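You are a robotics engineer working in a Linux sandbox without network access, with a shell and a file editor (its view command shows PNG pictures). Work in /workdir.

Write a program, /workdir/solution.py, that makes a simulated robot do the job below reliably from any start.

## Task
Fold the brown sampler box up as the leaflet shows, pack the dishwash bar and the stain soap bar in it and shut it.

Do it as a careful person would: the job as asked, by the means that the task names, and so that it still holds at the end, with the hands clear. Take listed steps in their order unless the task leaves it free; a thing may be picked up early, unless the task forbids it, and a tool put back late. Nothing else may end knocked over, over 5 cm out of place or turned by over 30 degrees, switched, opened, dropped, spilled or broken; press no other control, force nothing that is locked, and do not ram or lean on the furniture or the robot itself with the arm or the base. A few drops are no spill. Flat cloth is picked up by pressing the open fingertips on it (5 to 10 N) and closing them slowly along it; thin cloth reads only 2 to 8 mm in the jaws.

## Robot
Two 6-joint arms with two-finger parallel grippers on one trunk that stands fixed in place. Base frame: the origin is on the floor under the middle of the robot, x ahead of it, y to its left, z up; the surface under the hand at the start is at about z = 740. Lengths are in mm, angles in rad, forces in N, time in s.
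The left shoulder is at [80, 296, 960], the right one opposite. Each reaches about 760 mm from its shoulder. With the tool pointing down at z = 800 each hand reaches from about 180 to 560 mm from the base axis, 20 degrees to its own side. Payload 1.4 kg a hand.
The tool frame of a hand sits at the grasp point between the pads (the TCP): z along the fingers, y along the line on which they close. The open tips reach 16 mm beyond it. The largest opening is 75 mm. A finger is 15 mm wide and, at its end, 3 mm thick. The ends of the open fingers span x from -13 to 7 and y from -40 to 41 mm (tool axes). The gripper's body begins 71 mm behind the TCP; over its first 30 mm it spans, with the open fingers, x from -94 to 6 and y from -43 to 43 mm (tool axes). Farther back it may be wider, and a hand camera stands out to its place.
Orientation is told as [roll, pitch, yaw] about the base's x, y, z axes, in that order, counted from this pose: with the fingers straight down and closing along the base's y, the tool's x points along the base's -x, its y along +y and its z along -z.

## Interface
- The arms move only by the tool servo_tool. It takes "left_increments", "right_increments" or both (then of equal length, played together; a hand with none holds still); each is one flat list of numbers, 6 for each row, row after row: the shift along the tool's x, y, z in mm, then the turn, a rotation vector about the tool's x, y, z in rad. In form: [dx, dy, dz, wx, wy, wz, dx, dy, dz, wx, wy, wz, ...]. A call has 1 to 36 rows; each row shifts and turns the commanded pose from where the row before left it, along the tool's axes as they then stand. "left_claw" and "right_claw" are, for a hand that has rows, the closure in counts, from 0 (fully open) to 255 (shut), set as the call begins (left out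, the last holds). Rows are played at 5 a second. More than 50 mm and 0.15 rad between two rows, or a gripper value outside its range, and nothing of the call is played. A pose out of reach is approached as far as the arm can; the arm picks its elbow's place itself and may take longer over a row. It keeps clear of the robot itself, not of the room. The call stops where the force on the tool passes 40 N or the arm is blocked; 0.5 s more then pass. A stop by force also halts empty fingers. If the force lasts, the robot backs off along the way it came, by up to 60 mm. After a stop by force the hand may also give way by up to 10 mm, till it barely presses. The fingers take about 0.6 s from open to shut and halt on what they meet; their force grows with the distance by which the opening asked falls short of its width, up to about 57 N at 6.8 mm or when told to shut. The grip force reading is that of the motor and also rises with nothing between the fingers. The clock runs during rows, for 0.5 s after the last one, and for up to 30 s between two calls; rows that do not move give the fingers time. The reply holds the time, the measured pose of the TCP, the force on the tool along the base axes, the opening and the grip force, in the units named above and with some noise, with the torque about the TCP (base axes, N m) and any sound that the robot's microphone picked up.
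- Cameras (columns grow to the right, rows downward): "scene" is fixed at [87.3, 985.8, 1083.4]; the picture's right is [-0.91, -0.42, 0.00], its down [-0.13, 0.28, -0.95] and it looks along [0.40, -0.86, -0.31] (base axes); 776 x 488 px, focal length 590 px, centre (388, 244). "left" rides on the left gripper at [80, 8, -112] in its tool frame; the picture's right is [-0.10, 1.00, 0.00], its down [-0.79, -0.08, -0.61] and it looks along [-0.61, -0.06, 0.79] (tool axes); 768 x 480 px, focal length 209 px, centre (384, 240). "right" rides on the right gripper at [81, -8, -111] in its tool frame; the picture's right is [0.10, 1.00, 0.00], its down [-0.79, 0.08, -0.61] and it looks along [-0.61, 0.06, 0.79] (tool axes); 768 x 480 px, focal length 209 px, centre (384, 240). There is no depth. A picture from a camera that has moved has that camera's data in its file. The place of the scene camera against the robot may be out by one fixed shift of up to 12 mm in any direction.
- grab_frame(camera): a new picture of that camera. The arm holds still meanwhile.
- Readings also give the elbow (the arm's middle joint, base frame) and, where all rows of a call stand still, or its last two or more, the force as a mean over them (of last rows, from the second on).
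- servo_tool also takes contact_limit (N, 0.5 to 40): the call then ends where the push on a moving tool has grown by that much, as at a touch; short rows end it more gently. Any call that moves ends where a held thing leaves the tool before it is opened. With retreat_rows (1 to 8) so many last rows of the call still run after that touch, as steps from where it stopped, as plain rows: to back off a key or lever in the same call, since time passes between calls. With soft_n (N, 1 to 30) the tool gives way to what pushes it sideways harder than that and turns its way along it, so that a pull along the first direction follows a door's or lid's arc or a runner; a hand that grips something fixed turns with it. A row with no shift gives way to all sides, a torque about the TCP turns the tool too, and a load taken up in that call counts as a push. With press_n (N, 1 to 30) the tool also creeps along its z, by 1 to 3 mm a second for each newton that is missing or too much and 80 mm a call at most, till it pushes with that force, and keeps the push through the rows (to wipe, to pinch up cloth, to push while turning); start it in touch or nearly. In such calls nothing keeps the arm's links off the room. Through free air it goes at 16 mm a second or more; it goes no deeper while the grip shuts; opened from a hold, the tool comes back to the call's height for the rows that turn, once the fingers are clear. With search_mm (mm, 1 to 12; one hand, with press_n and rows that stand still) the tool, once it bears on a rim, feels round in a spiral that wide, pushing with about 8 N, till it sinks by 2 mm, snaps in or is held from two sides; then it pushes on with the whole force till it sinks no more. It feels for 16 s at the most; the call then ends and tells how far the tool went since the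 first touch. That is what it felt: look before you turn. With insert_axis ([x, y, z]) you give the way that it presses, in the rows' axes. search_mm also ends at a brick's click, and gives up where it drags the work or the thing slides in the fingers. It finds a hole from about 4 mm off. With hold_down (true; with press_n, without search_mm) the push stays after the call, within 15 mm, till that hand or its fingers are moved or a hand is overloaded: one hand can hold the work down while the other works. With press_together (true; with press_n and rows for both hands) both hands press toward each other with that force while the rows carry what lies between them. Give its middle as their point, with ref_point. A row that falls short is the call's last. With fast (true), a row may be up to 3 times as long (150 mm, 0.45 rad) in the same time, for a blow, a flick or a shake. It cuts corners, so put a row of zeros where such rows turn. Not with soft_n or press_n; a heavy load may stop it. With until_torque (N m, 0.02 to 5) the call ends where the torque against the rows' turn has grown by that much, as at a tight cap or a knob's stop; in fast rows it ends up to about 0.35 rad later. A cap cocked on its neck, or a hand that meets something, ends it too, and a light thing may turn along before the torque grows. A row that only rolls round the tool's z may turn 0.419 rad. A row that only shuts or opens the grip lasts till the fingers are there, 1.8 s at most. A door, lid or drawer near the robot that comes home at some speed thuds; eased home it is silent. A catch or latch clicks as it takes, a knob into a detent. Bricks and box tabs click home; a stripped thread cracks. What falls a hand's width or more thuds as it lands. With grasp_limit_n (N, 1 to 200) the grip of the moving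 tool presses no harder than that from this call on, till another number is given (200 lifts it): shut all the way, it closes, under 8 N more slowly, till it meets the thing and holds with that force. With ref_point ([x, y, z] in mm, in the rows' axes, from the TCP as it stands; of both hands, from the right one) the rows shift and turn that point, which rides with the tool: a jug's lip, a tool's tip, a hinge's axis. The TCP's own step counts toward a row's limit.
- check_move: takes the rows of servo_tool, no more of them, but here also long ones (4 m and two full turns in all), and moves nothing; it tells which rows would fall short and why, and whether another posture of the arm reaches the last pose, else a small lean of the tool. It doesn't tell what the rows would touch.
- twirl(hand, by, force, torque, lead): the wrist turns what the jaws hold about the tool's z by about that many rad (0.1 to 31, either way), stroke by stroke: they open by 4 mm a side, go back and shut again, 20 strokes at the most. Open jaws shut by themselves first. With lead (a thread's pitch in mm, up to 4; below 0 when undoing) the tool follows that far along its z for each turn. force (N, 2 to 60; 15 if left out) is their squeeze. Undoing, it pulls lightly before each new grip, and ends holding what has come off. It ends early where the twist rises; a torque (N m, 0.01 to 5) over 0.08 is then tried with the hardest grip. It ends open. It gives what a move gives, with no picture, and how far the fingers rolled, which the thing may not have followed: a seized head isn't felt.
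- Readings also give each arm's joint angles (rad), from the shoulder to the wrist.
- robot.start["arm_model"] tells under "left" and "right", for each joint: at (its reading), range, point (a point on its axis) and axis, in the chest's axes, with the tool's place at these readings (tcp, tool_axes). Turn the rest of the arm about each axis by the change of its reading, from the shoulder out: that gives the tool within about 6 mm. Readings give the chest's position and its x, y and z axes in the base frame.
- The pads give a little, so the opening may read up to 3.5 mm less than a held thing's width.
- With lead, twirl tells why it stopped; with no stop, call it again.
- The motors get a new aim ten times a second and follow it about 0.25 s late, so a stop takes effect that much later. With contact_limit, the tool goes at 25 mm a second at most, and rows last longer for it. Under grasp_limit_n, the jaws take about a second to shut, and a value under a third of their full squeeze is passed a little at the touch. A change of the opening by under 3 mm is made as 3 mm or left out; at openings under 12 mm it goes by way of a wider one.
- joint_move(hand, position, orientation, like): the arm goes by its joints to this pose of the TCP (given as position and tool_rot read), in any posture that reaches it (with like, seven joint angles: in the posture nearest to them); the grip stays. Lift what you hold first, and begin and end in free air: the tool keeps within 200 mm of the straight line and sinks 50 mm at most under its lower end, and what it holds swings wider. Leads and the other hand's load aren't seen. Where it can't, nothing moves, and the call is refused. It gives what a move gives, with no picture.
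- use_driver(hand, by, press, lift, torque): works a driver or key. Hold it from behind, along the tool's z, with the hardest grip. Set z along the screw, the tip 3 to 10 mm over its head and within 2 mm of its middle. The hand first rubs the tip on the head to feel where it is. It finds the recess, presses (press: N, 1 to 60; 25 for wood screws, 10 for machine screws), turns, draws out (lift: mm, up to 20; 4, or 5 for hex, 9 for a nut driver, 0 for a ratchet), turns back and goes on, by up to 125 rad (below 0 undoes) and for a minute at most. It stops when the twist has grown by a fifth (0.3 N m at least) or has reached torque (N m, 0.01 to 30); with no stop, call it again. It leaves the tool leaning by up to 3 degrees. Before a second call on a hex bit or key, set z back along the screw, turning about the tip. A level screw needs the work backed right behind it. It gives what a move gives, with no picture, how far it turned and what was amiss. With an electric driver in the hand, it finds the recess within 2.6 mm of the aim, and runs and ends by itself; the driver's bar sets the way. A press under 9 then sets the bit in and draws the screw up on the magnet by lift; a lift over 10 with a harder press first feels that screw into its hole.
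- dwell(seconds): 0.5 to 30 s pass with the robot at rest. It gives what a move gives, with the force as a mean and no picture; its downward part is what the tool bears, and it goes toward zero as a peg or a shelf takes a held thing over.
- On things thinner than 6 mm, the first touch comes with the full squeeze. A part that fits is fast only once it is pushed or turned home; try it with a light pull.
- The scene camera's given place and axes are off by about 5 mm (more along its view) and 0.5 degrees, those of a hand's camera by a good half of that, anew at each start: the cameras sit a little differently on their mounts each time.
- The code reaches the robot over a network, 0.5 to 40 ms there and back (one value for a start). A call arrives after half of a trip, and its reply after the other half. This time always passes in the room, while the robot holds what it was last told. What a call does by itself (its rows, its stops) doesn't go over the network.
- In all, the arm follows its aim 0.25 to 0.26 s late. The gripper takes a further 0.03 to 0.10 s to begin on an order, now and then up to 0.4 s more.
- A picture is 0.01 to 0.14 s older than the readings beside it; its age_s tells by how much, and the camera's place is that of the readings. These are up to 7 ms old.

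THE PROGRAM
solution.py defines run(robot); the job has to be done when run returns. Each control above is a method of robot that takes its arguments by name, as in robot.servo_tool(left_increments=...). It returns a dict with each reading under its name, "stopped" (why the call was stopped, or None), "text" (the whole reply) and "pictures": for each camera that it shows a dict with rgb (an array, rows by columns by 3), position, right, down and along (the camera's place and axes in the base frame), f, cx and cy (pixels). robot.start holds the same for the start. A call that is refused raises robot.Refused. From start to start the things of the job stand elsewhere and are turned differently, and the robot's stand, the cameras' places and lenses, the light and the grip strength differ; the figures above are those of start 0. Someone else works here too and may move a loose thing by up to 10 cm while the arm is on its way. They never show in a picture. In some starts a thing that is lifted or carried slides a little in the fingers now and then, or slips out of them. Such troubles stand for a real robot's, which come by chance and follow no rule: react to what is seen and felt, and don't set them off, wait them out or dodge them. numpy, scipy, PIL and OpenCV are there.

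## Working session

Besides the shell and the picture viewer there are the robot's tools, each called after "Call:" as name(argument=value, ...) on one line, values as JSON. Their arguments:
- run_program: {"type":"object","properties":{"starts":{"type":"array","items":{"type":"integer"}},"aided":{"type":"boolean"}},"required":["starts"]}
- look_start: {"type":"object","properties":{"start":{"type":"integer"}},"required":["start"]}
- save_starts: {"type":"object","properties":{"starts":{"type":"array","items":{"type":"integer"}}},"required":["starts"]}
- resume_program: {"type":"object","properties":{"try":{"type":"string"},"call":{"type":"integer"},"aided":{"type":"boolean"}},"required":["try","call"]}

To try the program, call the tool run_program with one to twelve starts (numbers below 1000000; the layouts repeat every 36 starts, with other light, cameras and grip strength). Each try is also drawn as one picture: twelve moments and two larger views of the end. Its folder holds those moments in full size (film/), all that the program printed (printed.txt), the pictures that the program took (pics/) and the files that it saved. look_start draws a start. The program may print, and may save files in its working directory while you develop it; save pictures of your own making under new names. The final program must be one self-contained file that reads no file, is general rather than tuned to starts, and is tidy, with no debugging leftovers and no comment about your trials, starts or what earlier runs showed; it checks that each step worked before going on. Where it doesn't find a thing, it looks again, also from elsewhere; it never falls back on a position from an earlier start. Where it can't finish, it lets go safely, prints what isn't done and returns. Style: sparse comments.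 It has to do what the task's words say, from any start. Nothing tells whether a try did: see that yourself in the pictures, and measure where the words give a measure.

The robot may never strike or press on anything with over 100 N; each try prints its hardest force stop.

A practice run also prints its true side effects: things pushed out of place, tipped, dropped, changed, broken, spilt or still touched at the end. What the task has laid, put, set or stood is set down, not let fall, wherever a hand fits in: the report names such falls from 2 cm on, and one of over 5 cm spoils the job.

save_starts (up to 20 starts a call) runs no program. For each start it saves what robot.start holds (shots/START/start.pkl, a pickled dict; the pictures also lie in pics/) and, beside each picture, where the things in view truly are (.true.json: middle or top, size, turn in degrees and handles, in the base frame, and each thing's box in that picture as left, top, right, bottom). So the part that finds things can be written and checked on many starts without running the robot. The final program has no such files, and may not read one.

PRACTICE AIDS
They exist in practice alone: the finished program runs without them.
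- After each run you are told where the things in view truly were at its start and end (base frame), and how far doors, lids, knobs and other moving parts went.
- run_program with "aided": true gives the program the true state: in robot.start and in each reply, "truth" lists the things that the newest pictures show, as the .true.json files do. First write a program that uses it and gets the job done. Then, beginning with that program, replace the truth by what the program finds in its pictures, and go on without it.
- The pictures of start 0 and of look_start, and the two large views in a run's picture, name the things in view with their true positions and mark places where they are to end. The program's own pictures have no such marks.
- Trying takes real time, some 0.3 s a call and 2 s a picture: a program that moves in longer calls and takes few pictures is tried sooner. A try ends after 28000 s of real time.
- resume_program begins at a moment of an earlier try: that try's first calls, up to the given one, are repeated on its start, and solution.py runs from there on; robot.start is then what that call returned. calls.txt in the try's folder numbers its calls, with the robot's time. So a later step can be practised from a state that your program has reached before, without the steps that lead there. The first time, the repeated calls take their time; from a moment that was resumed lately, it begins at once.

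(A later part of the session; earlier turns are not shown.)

```bash
cd /workdir; cat src/1_geom.py src/2_robot.py
```

```text
"""Fold the sampler box as the leaflet shows, pack the two bars in it and shut it.

Lengths are in mm and hinge angles in degrees. The box frame lies on the table under the
middle of the floor panel: u runs to the box's right side, v towards the lid.
"""
import re
from collections import Counter
from contextlib import suppress

import cv2
import numpy as np
from scipy.spatial.transform import Rotation

U, V, Z = np.eye(3)
TABLE = 740.0
HALF = 1.5


class Failed(Exception):
    pass


class HeldUp(Failed):
    pass


# ---------------------------------------------------------------- geometry

def sin(deg):
    return np.sin(np.radians(deg))


def cos(deg):
    return np.cos(np.radians(deg))


def tan(deg):
    return np.tan(np.radians(deg))


def wrap(deg):
    return (deg + 180) % 360 - 180


def unit(v):
    return v / (np.linalg.norm(v, axis=-1, keepdims=True) + 1e-12)


def spin(w):
    x, y, z = w
    K = np.array([[0, -z, y], [z, 0, -x], [-y, x, 0]], float)
    t = np.sqrt(x * x + y * y + z * z) + 1e-9
    return np.eye(3) + np.sin(t) / t * K + 2 * (np.sin(t / 2) / t) ** 2 * K @ K


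def rot(axis, deg):
    return spin(np.radians(deg) * np.asarray(axis, float))


def rotvec(R):
    return Rotation.from_matrix(R).as_rotvec()


def pose(p, R=np.eye(3)):
    T = np.eye(4)
    T[:3, :3], T[:3, 3] = R, p
    return T


def inv(T):
    return pose(-T[:3, :3].T @ T[:3, 3], T[:3, :3].T)


def apply(T, points):
    return np.asarray(points) @ T[:3, :3].T + T[:3, 3]


def shift(T, d):
    return pose(T[:3, 3] + d, T[:3, :3])


def up(T, d):
    return shift(T, Z * d)


def about(point, R):
    return pose(point - R @ point, R)


def nudge(T, twist):
    return pose(T[:3, 3] + twist[:3], spin(twist[3:]) @ T[:3, :3])


def gap(A, B):
    return np.r_[A[:3, 3] - B[:3, 3], rotvec(A[:3, :3] @ B[:3, :3].T)]


def between(A, B, step, turn=.12, n=0):
    w, d = rotvec(A[:3, :3].T @ B[:3, :3]), B[:3, 3] - A[:3, 3]
    n = n or int(np.ceil(max(1, np.linalg.norm(d) / step, np.linalg.norm(w) / turn)))
    return [pose(A[:3, 3] + d * k / n, A[:3, :3] @ spin(w * k / n)) for k in range(1, n + 1)]


def frame(x, y, yaw):
    return pose([x, y, TABLE], rot(Z, yaw))


def down(x=-U):
    """Fingers straight down, with the camera on the side x."""
    return np.c_[x, np.cross(-Z, x), -Z]


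def tip(side=0, width=0):
    return np.array([0, side * width / 2, 16.0])


def at(p, R, point=tip()):
    return pose(np.asarray(p, float) - R @ point, R)


# ---------------------------------------------------------------- the blank

def mirrored(poly):
    return [(-u, v) for u, v in poly][::-1]


def flipped(poly):
    return [(u, -v) for u, v in poly][::-1]


def symmetric(poly):
    return poly + mirrored(poly)


SIDE = [(86.5, -78.2), (145, -78.2), (145, 78.2), (86.5, 78.2)]
EAR = [(90, 78.2), (143.3, 78.2), (143.3, 118), (134.5, 138.5), (90, 138.5)]
WING = [(82, 146), (91.2, 148.5), (101.4, 154.2), (113.4, 167), (122.8, 181), (133.3, 203),
        (133.3, 267.5), (82, 287.3)]
# name: parent, point on the hinge, way out from the hinge, outline
PANELS = {
    'floor': (None, (0, 0), V, symmetric([(86.5, -81.5), (86.5, 81.5)])),
    'right side': ('floor', (86.5, 0), U, SIDE),
    'left side': ('floor', (-86.5, 0), -U, mirrored(SIDE)),
    'right back ear': ('right side', (0, 78.2), V, EAR),
    'left back ear': ('left side', (0, 78.2), V, mirrored(EAR)),
    'right front ear': ('right side', (0, -78.2), -V, flipped(EAR)),
    'left front ear': ('left side', (0, -78.2), -V, flipped(mirrored(EAR))),
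    'front wall': ('floor', (0, -81.5), -V, symmetric([(88, -139.7), (88, -81.5)])),
    'wall top': ('front wall', (0, -139.7), -V, symmetric([(85, -146.4), (85, -139.7)])),
    'inner wall': ('wall top', (0, -146.4), -V, symmetric([(81.6, -203.3), (84.5, -146.4)])),
    'back wall': ('floor', (0, 81.5), V, symmetric([(88, 81.5), (88, 139.5)])),
    'lid': ('back wall', (0, 139.5), V, symmetric([(82, 139.5), (82, 292.6)])),
    'right wing': ('lid', (82, 0), U, WING),
    'left wing': ('lid', (-82, 0), -U, mirrored(WING)),
    'lid flap': ('lid', (0, 292.6), V, symmetric([(78.5, 292.6), (66.3, 343.2)])),
}
NAMES = list(PANELS)
PARENT = [NAMES.index(p[0] or 'floor') for p in PANELS.values()]
PIVOT = np.array([(*p[1], 0) for p in PANELS.values()], float)
AXIS = np.array([np.cross(p[2], Z) for p in PANELS.values()])
OUTLINE = [np.array([(u, v, 0) for u, v in p[3]], float) for p in PANELS.values()]


def describe_panels():
    """Half-planes that bound each panel, points along its edges, and which hinges carry it."""
    bounds = np.zeros((len(NAMES), 8, 3))
    carries = np.eye(len(NAMES))
    edges = []
    for k, poly in enumerate(OUTLINE):
        carries[k] = np.maximum(carries[k], carries[PARENT[k]])
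        for i, (a, b) in enumerate(zip(poly, np.roll(poly, -1, 0))):
            normal = np.cross(unit(b - a), Z)
            bounds[k, i] = normal[0], normal[1], normal @ a
            n = int(np.linalg.norm(b - a) / 7)
            edges += [np.r_[k, a + (b - a) * (j + .5) / n, normal] for j in range(n)]
    edges = np.array(edges)
    panel, point, normal = edges[:, 0].astype(int), edges[:, 1:4], edges[:, 4:]
    cut = np.ones(len(edges), bool)
    for k in range(1, len(NAMES)):
        on_hinge = np.linalg.norm(np.cross(point - PIVOT[k], AXIS[k]), axis=1) < .1
        cut &= ~(on_hinge & ((panel == k) | (panel == PARENT[k])))
    point[(point[:, 1] < -203) & (abs(abs(point[:, 0]) - 47) < 17), 1] -= 3
    return bounds, carries, panel, point, normal, cut


BOUNDS, CARRIES, EDGE_PANEL, EDGE_POINT, EDGE_NORMAL, EDGE_CUT = describe_panels()


def panels(state):
    """Poses of the panels for a state of x, y, yaw and the hinge angles."""
    F = [up(frame(*state[:3]), HALF)]
    for k in range(1, len(NAMES)):
        F.append(F[PARENT[k]] @ about(PIVOT[k], rot(AXIS[k], state[2 + k])))
    return np.array(F)


def first_hit(F, eye, points):
    """Share of the way from the eye to each point at which a panel is met."""
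    R = F[:, :3, :3]
    e = ((eye - F[:, :3, 3])[:, None] @ R)
    d = (points - eye) @ R
    s = -e[..., 2] / (d[..., 2] + 1e-9)
    q = e + s[..., None] * d
    q[..., 2] = -1
    inside = (q @ BOUNDS.transpose(0, 2, 1) <= 0).all(2) & (s > 0)
    return np.where(inside, s, np.inf).min(0)


# ---------------------------------------------------------------- the arms

JOINTS = [0, 1, 3, 4, 5, 6]
STIFFNESS = np.array([280, 280, 280, 17, 15, 15.0])
# joint zeros, camera mount, shoulder mount
ERROR_SPREAD = np.repeat([.04, 3, .006, 4, .01], [6, 3, 3, 3, 3])
HAND = np.array([(x, y * side, z) for side in (-1, 1)
                 for x, y, z in ((98, 12, -120), (-94, 48, -70), (0, 48, -70), (-45, 30, -175))])


class Arm:
    """One arm. Goals are true poses; the command leads them by a joint offset, which makes up
    for friction or sets a push."""

    def __init__(self, rig, name):
        self.rig, self.name = rig, name
        model = rig.reply['arm_model'][name]
        chest = pose(rig.reply['chest position'], np.array(rig.reply['chest axes']).T)
        self.home = np.array(model['at'])[JOINTS]
        self.limits = np.array(model['range'])[JOINTS].T
        self.points = apply(chest, np.array(model['point'])[JOINTS])
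        self.axes = unit(np.array(model['axis'])[JOINTS] @ chest[:3, :3].T)
        self.tool = chest @ pose(model['tcp'], spin(rotvec(np.array(model['tool_axes']).T)))
        self.errors = np.zeros(18)
        self.sag = 0.0
        self.off = np.zeros(6)
        self.command = self.reading()
        self.here()

    @property
    def q(self):
        return np.array(self.rig.reply[self.name + '_joint angles'])[JOINTS]

    @property
    def width(self):
        return self.rig.reply[self.name + '_gripper_width']

    def reading(self):
        reply = self.rig.reply
        R = Rotation.from_euler('xyz', reply[self.name + '_tool_rot']).as_matrix()
        return pose(reply[self.name + '_position'], R @ down())

    def chain(self, q):
        R, t, points, axes = np.eye(3), np.zeros(3), [], []
        for p, a, turn in zip(self.points, self.axes, q - self.home):
            points.append(R @ p + t)
            axes.append(R @ a)
            R = R @ spin(a * turn)
            t = points[-1] - R @ p
        T, axes = pose(t, R) @ self.tool, np.array(axes)
        return T, np.r_[np.cross(axes, T[:3, 3] - points).T, axes.T]

    def solve(self, T, q):
        weight = np.repeat([1, 200.0], 3)
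        for _ in range(60):
            F, J = self.chain(q)
            e, J = gap(T, F) * weight, J * weight[:, None]
            if np.linalg.norm(e) < .02:
                break
            dq = np.linalg.solve(J.T @ J + 25 * np.eye(6), J.T @ e)
            q = np.clip(q + dq / max(1, abs(dq).max() / .4), *self.limits)
        return q

    def shoulder(self):
        return nudge(pose(self.points[0]), self.errors[12:]) @ pose(-self.points[0])

    def place(self, q):
        return self.shoulder() @ self.chain(q + self.errors[:6])[0]

    def true(self, q=None):
        return up(self.place(self.q if q is None else q), self.sag)

    def joints(self, T, q):
        zeros = self.errors[:6]
        return self.solve(inv(self.shoulder()) @ up(T, -self.sag), q + zeros) - zeros

    def posture(self, T):
        d = T[:3, 3] - self.points[0]
        return self.joints(T, np.array([-np.arctan2(d[1], d[0]), .3, 1.7, 1.2, 1.57, 0]))

    def reaches(self, T):
        return np.linalg.norm(gap(self.true(self.posture(T)), T) * np.repeat([1, 200], 3)) < 1.5

    def fits(self, T):
        """In reach with the elbow well bent, and clear of the trunk."""
        return self.reaches(T) and self.posture(T)[2] > .6 and apply(T, HAND)[:, 0].min() > 165

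    def easy(self, T):
        """A quick test of reach for an upright tool."""
        d = T[:2, 3] - self.points[0, :2]
        wrist = wrap(np.degrees(np.arctan2(-T[1, 0], -T[0, 0]) - np.arctan2(d[1], d[0])))
        return T[0, 3] > 235 and np.linalg.norm(d) < 462 and abs(wrist) < 110

    def lag(self):
        return self.solve(self.command, self.q) - self.q

    def here(self):
        self.goal = self.true()

    def plan(self, goals, push=None, point=tip(), off=0, step=30, turn=.12, n=0, hold=0):
        poses, last = [], self.goal
        for T in goals if isinstance(goals, list) else [goals]:
            poses += between(last, T, step, turn, n)
            last = T
        qs = [self.joints(self.goal, self.q)]
        for T in poses:
            qs.append(self.joints(T, qs[-1]))
        before, self.off = self.solve(self.command, self.q) - qs[0], np.zeros(6) + off
        if push is not None:
            T, J = self.chain(qs[-1])
            self.off += J.T @ np.r_[push, np.cross(T[:3, :3] @ point, push)] / 1000 / STIFFNESS
        path = [self.command]
        for k in range(1, len(qs)):
            q = qs[k] + before + (self.off - before) * k / len(poses)
            q = np.clip(q, self.limits[0] + .004, self.limits[1] - .004)
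            path += between(path[-1], self.chain(q)[0], 45, .14)
        self.goal = last
        return path[1:] + path[-1:] * hold

    def move(self, goals, width=None, grip=200, **how):
        """Follow the goals; width sets the opening and grip limits the squeeze."""
        extra = {}
        if width is not None:
            extra = {self.name + '_claw': int(round(255 * (1 - np.clip(width, 0, 75) / 75))),
                     'grasp_limit_n': grip}
        self.rig.play({self: self.plan(goals, **how)}, **extra)

    def stay(self, **how):
        self.move(self.goal, off=self.off, **how)

    def settle(self, times=1):
        for _ in range(times):
            e = gap(self.goal, self.true())
            if np.linalg.norm(e[:3]) > .8 or np.linalg.norm(e[3:]) > .008:
                self.move(self.goal, off=self.lag())

    def travel(self, T, width=None, settle=1):
        """Rise, cross over by the joints with the fingertips above everything, and sink."""
        ends = [up(P, max(0, TABLE + self.rig.clear - apply(P, tip())[2])) for P in (self.goal, T)]
        qa, qb = self.joints(ends[0], self.q), self.posture(ends[1])
        n = int(np.ceil(max(1, *abs(qb - qa) / .35)))
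        way = [self.true(qa + (qb - qa) * k / n) for k in range(n + 1)]
        way = way[int(ends[0][2, 3] == self.goal[2, 3]):] + [T] * int(ends[1][2, 3] > T[2, 3])
        self.move(way, width, step=42, hold=int(not settle))
        self.settle(settle)

    def bear(self, newtons):
        self.here()
        self.move(self.goal, push=-newtons * Z, n=2)

    def press(self, T, newtons, width):
        self.travel(up(T, 8), width)
        self.move(up(T, -2), step=5)
        self.bear(newtons)

    def rise(self, height, width=None):
        self.here()
        if width is not None:
            self.move(self.goal, width, n=2)
        self.move([self.goal, up(self.goal, height)])


class Rig:
    def __init__(self, robot):
        self.robot, self.reply = robot, robot.start
        self.left, self.right = Arm(self, 'left'), Arm(self, 'right')
        self.clear = 110
        self.clicks = 0

    def play(self, paths, **extra):
        """Play the paths together. A stop because the jaws lost touch with something is not an
        obstacle, so the rest is still played."""
        arms = (self.left, self.right)
        n = max(map(len, paths.values()))
        paths = {arm: path + path[-1:] * (n - len(path)) for arm, path in paths.items()}
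        rows = {}
        for arm, path in paths.items():
            rows[arm.name + '_increments'] = flat = []
            for T in path[:36]:
                step = inv(arm.command) @ T
                flat += [float(x) for x in (*step[:3, 3], *rotvec(step[:3, :3]))]
                arm.command = T
        self.reply = self.robot.servo_tool(**rows, **extra)
        self.clicks += self.reply['text'].count('click')
        stopped = self.reply['stopped']
        slip = re.search(r'row (\d+).*held thing', stopped or '')
        if slip:
            rest = {arm: paths.get(arm, [arm.command]) for arm in arms}
            for arm, path in rest.items():
                path = path[min(int(slip[1]), len(path)) - 1:]
                arm.command = arm.reading()
                rest[arm] = between(arm.command, path[0], 30) + path[1:]
            return self.play(rest)
        if stopped or 'short by' in self.reply['text']:
            n = 0
            for arm in arms if stopped else paths:
                arm.command, arm.off = arm.reading(), np.zeros(6)
                arm.here()
        if stopped:
            raise HeldUp('an arm was held up')
        if n > 36:
            self.play({arm: path[36:] for arm, path in paths.items()})

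    def dwell(self, seconds):
        self.reply = self.robot.dwell(seconds=seconds)

    def picture(self, arm):
        return self.robot.grab_frame(camera=arm.name)['pictures'][arm.name]
```

```bash
cd /workdir; cat src/4_job.py
```

```text
# ---------------------------------------------------------------- the job

# fingertip x, y and height, roll, and tilts about x and y
FIRST_VIEWS = [(330, 320, 210, 0, 0, 0), (370, 240, 170, 45, -15, -15), (340, 80, 190, 0, 0, 0),
               (380, 160, 150, -45, 15, -20)]
LEFT_VIEWS = [(370, 240, 90, -90, 35, -35), (370, 240, 90, -90, -35, -35), (450, 330, 90, -90, -35, 0),
              (290, 60, 90, 0, 0, 25), (370, 240, 90, 45, -35, 25), (370, 60, 90, 45, 35, -35),
              (370, 240, 90, 90, 35, -35)]
RIGHT_VIEWS = [(330, -20, 170, 0, 0, 0), (290, -200, 90, -45, 35, 25), (370, 40, 170, -90, 35, 25),
               (370, 40, 90, 0, 35, -35), (370, -110, 90, 45, 35, -35), (450, 40, 170, 90, 0, -35),
               (290, -20, 90, 90, 35, 25)]
MIDDLE = np.array([0, 68, 0])
EAR_TIPS = [(u, v, 0) for u in (-88, 88) for v in (-138, 138)]
STEADY = np.r_[30, 30, 10, np.full(14, 3.0)]


def view_pose(x, y, z, roll=0, about_x=0, about_y=0):
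    return at([x, y, TABLE + z], rot(U, about_x) @ rot(V, about_y) @ rot(Z, roll) @ down())


def eye_pose(u, v, z, camera_side=-U, tilt=0):
    return at([u, v, z], rot(U, tilt) @ down(camera_side))


class Flap:
    """A panel that is taken by its free edge, at this point of its hinge."""

    def __init__(self, name, hinge, length, camera_side, span=69, roll=48):
        self.name, self.hinge, self.length = name, np.array([*hinge, 0.0]), length
        self.span, self.roll = span, roll
        self.out = PANELS[name][2]
        self.axis, self.upright = np.cross(self.out, Z), down(camera_side)
        self.outer = np.sign(self.upright[:, 1] @ self.out)

    def tool(self, B, x, z, roll=0, width=0):
        """A fingertip x outside the hinge and z over the table: the outer, or with a negative
        width the inner one."""
        point = tip(self.outer, width)
        return B @ at(self.hinge + self.out * x + Z * z, rot(self.axis, roll) @ self.upright, point)

    def held(self, B, radius, angle):
        return self.tool(B, radius * cos(angle), HALF + radius * sin(angle), angle - 90)


SIDES = {-1: Flap('left side', (-86.5, 10), 58.5, V), 1: Flap('right side', (86.5, 10), 58.5, V)}
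WINGS = {-1: Flap('left wing', (-82, 232), 51.3, V), 1: Flap('right wing', (82, 232), 51.3, V)}
INNER = Flap('inner wall', (-35, -146.4), 58.5, -U, span=60, roll=36)
LID_FLAP = Flap('lid flap', (-38, 292.6), 50, -U)


class Bench:
    """What is known of the box and the table, and the means to look and to shift things."""

    def __init__(self, robot):
        self.rig = Rig(robot)
        self.left, self.right = self.rig.left, self.rig.right
        self.state = np.r_[430, 150, np.zeros(15)]
        self.prior, self.spread = self.state.copy(), STEADY.copy()
        self.sightings, self.places = [], np.zeros((0, 3))
        self.first_views, self.edge, self.room = [], 0, None
        self.misses, self.packed = Counter(), {}

    @property
    def B(self):
        return frame(*self.state[:3])

    def angle(self, name):
        return self.state[2 + NAMES.index(name)]

    def believe(self, state):
        self.state, self.prior[:3] = state, state[:3]
        top = max(apply(T, poly)[:, 2].max() for T, poly in zip(panels(state), OUTLINE))
        self.rig.clear = max(110, top - TABLE + 40)

    def expect(self, angles=(), B=None):
        """The box was touched: set what is likely now, as {hinge: (angle, spread)}."""
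        state = self.state.copy()
        if B is not None:
            state[:3] = *B[:2, 3], np.degrees(np.arctan2(B[1, 0], B[0, 0]))
        for name, (angle, spread) in dict(angles).items():
            k = 2 + NAMES.index(name)
            state[k], self.prior[k], self.spread[k] = angle, angle, spread
        self.believe(state)

    def snap(self, arm, T):
        for _ in range(12):
            if not arm.reaches(T):
                T = shift(T, 15 * unit((arm.points[0] - T[:3, 3]) * [1, 1, 0]))
        arm.travel(T, 75, settle=0)
        return View(arm, self.rig.picture(arm))

    def fit(self, views, reach):
        turns = np.arange(-reach, reach + 1, 20) / 6
        state = locate(views, self.prior, turns, reach)
        prior = np.r_[state[:3], self.prior[3:]]
        for radii in ((8, 6, 4), (5, 3, 2.5, 2.5)):
            state = scan(views, state, prior, self.spread)
            state, _ = refine(views, state, prior, self.spread, radii)
        return state, min(agreement(view, state) for view in views)

    def look(self, arm, *poses):
        """Update the box from pictures at poses given in its frame."""
        views = [self.snap(arm, self.B @ T) for T in poses]
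        state, quality = self.fit(views, 60)
        for attempt in range(2):
            if quality > .85:
                break
            self.spread[3:] = np.maximum(self.spread[3:], 12 * attempt)
            views = [self.snap(arm, T) for T in self.overview(arm, attempt)]
            state, quality = self.fit(views, 240)
        if quality < .75:
            raise Failed('the box could not be made out')
        self.prior, self.spread = np.where(self.spread > 4, state, self.prior), STEADY.copy()
        self.believe(state)
        return views

    def overview(self, arm, attempt=0):
        x, z = np.clip(self.state[0] - 20, 300, 380), self.rig.clear + 50
        if arm is self.left:
            y = np.clip(self.state[1], 0, 200)
            return [view_pose(x, y + 230, z), view_pose(x, y + 100, z, 0, 0, -15 * attempt)]
        y = np.clip(self.state[1], -50, 70)
        return [view_pose(x, y - 200, z), view_pose(x, y - 100, z, 0, 0, -15 * attempt)]

    def look_over(self, arm):
        self.look(arm, *[inv(self.B) @ T for T in self.overview(arm)])

    def park(self, arm):
        arm.travel(view_pose(300, 360 if arm is self.left else -260, self.rig.clear + 30), settle=0)

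    def study(self, arm, poses):
        """Pictures of the flat blank from many sides show how the arm's readings are off."""
        views = []
        for numbers in poses:
            views.append(self.snap(arm, view_pose(*numbers)))
            view, best = views[-1], (70, None)
            known = any(epoch == len(self.places) - 1 for _, epoch, _, _ in self.sightings)
            for turn in (0, 180)[:2 - known]:
                view.camera = view.expected()
                turns = np.arange(-12, 13, 4) if known else np.arange(-90, 90, 6)
                state = locate([view], self.state, turn + turns, 150 if known else 500)
                found = sight_flat(view, state)
                if view.inliers > best[0]:
                    best = view.inliers, found, state
            if best[1]:
                if not known:
                    self.places[-1] = best[2][:3]
                self.sightings.append((view, len(self.places) - 1, *best[1]))
                calibrate([self.left, self.right], self.sightings, self.places)
                self.believe(np.r_[self.places[-1], np.zeros(14)])
        return views

    def chart(self):
        """Find the table's front edge, and how much room there is at each spot."""
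        for view in self.first_views:
            view.camera = view.expected()
        table = np.max([view.lookup(view.table, GRID) for view in self.first_views], 0) > .5
        F = panels(np.r_[self.places[0], np.zeros(14)])
        blank = np.isfinite(first_hit(F, Z * 1e7, GRID.reshape(-1, 3))).reshape(table.shape)
        blank = cv2.dilate(blank.astype('u1'), np.ones((7, 7))) > 0
        span = slice(60, 280)
        share = table[:, span].sum(1) / (~blank[:, span]).sum(1)
        self.edge = GRID[np.argmax(share > .6), 0, 0]
        free = table | blank | (GRID[..., 0] < self.edge + 12)
        free = cv2.morphologyEx(free.astype('u1'), cv2.MORPH_CLOSE, np.ones((4, 4)))
        free[np.linalg.norm(GRID[..., :2], axis=2) < 110] = 0
        self.room = cv2.distanceTransform(free, cv2.DIST_L2, 3) * CELL

    def crowding(self, B):
        """Grows as the blank at this place nears other things, the table's edge or the robot."""
        points = apply(B, EDGE_POINT[EDGE_CUT][::2])
        cells = np.round((points[:, :2] - GRID[0, 0, :2]) / CELL).astype(int)
        room = self.room[tuple(np.clip(cells, 0, np.array(self.room.shape) - 1).T)]
        lacks = [self.edge + 50 - apply(B, MIDDLE)[0], 175 - apply(B, EAR_TIPS)[:, 0].min()]
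        return np.mean(np.maximum(0, 28 - room) ** 2) + (np.maximum(0, lacks) ** 2).sum()

    def front(self, x, margin=60):
        """This x, or as much farther as keeps the box safely on the table."""
        return max(x, self.edge + margin)

    def site(self, flap, yaw):
        """Where the box, turned so, best lies for the left hand to take this side."""
        R = rot(Z, yaw)
        finger, middle = R @ (flap.hinge + flap.out * (flap.length + 7)), R @ MIDDLE
        x = self.front(360, 56 - middle[0]) if finger[0] > 0 else self.front(235, 20) - finger[0]

        def cost(place):
            reach = np.linalg.norm(place[:2] + finger[:2] - self.left.points[0, :2])
            return self.crowding(frame(*place)) + place[1] / 20 + max(0, reach - 485)

        return min((np.array([x, y - middle[1], yaw]) for y in range(200, 340, 20)), key=cost)

    def purchase(self, way):
        """Where the fingertips best press on the box, and how much of the way they can go."""
        spots = [(u, v) for u in (-35, 0, 35) for v in (-25, 25)]
        if abs(self.state[3:]).max() < 12:
            spots += [(u, v) for u in (-35, 0, 35) for v in (-130, -80, 68, 140, 230)]
            spots += [(-100, 0), (100, 0)]
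        options = []
        for u, v in spots:
            T = at(apply(self.B, [u, v, 3]), down())
            fine = [self.left.easy(P) and P[0, 3] > self.edge + 20
                    for P in (shift(T, way * k / 10) for k in range(11))]
            options.append(((fine + [False]).index(False) - 1, -np.hypot(u, v - MIDDLE[1]), T))
        steps, _, T = max(options, key=lambda option: option[:2])
        return T, steps / 10

    def bring(self, flap):
        """Drag the box to its site under the fingertips, which hardly turns it."""
        for _ in range(5):
            way = self.site(flap, self.state[2]) - self.state[:3]
            if -25 < way[0] < 8 and abs(way[1]) < 30:
                return
            T, share = self.purchase(way)
            if share <= 0:
                break
            way = way * share + 6 * unit(way)
            self.left.press(T, 10, 60)
            self.left.move(shift(T, way), push=-10 * Z, step=14)
            self.left.move(self.left.goal, off=self.left.lag(), n=2)
            self.left.rise(60)
            self.expect(B=shift(self.B, way))
            self.look_over(self.left)
        raise Failed('the box could not be brought within reach')

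    def route(self, target, grip):
        """Box frames that lead to the target and keep the blank off other things, as far as the
        left hand can follow with this grip; and the share of the way that they cover. A half turn
        is made with the flat lid, not the raised ears, towards the robot."""
        a, b = (np.r_[apply(frame(*p), MIDDLE)[:2], p[2]] for p in (self.state[:3], target))
        whole, options = np.r_[b[:2] - a[:2], wrap(b[2] - a[2] + 60) - 60], []
        shares = np.linspace(0, 1, int(np.linalg.norm(whole * [1, 1, 4]) / 25) + 3)
        for bulge in [np.r_[x, y, 0] for x in range(-120, 41, 20) for y in (-50, 0, 50, 100)]:
            way = [frame(*(a + whole * k + bulge * sin(180 * k))) @ pose(-MIDDLE) for k in shares]
            n = ([self.left.easy(B @ grip) for B in way[1:]] + [False]).index(False)
            cost = np.mean([self.crowding(B) for B in way]) + np.linalg.norm(bulge) / 40
            cost += abs(whole[2]) * (1 - shares[n]) + 20 * (shares[n] < 1)
            options.append((cost, way[:n + 1], shares[n]))
        return min(options, key=lambda option: option[0])

    def touch(self, arm, point):
        """Press on the card to learn the fingertips' true height."""
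        arm.press(at(point + 3 * Z, down()), 12, 40)
        arm.sag += TABLE + 2.5 - apply(arm.true(), tip())[2]
        arm.rise(40)

    def near_side(self):
        return SIDES[-1 if abs(wrap(self.state[2])) < 90 else 1]

    def prepare(self):
        self.park(self.right)
        self.sightings, self.places = [], self.state[None, :3].copy()
        self.first_views = self.study(self.left, FIRST_VIEWS)
        if len(self.sightings) < 3:
            self.first_views += self.study(self.left, LEFT_VIEWS)
        if len(self.sightings) < 2:
            raise Failed('the blank was not found')
        self.chart()
        self.bring(self.near_side())
        self.places = np.vstack([self.places, self.state[:3]])
        self.study(self.left, LEFT_VIEWS)
        self.touch(self.left, self.B[:3, 3] - 40 * U)
        self.park(self.left)
        self.study(self.right, RIGHT_VIEWS)
        if sum(view.arm is self.right for view, *_ in self.sightings) < 3:
            raise Failed('the right hand could not see the blank')
        self.chart()

    def seek_bar(self, name):
        """Look for a bar on the table, then again from right above it."""
        allowed = (abs(GRID[..., 0] - self.edge - 230) < 230) & (abs(GRID[..., 1] + 130) < 340)
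        for numbers in ((400, -260, 190, 0, 0, -15), (330, -120, 190), (330, -350, 190)):
            place = find_bar([self.snap(self.right, view_pose(*numbers))], name, allowed)
            if place is not None:
                x = min(place[0] + 10, 440)
                T = view_pose(x, min(place[1], -60), 110, 0, 0, -max(0, place[0] - x) / 7)
                near = np.linalg.norm(GRID[..., :2] - place[:2], axis=2) < 150
                place = find_bar([self.snap(self.right, T)], name, allowed & near)
            if place is not None:
                return place
        raise Failed(f'the {name} was not found')

    def tidy_bars(self):
        """Drag the bars out of the blank's way and to where they can be gripped."""
        shoulder = self.right.points[0, :2]
        for _ in range(6):
            places = [self.seek_bar(name) for name in BARS]
            amiss = [apply(frame(*p), BAR)[:, 1].max() > -185 or np.linalg.norm(p[:2] - shoulder) > 440
                     or p[0] < 260 for p in places]
            if not any(amiss):
                return
            k = amiss.index(True)
            place, other = places[k], places[1 - k]
            spots = GRID[::3, ::3, :2].reshape(-1, 2)
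            spots = spots[(spots[:, 0] > max(280, self.edge + 60)) & (abs(spots[:, 1] + 330) < 70)
                          & (np.linalg.norm(spots - shoulder, axis=1) < 415)]
            ways = place[:2] + (spots - place[:2]) * np.linspace(.3, 1, 8)[:, None, None]
            crowding = np.maximum(0, 120 - np.linalg.norm(ways - other[:2], axis=2).min(0))
            spot = spots[np.argmin(np.linalg.norm(spots - place[:2], axis=1) + 10 * crowding)]
            self.drag_bar(place[:2], spot)

    def drag_bar(self, start, end):
        d = start - self.right.points[0, :2]
        out = np.r_[unit(d), 0]
        R = rot(np.cross(out, Z), np.interp(np.linalg.norm(d), [400, 600], [0, 45])) @ down(-out)
        self.right.press(at([*start, TABLE + 18], R), 8, 20)
        self.right.move(at([*end, TABLE + 18], R), push=-8 * Z, step=14)
        self.right.move(self.right.goal, off=self.right.lag(), n=2)
        self.right.rise(50)
```

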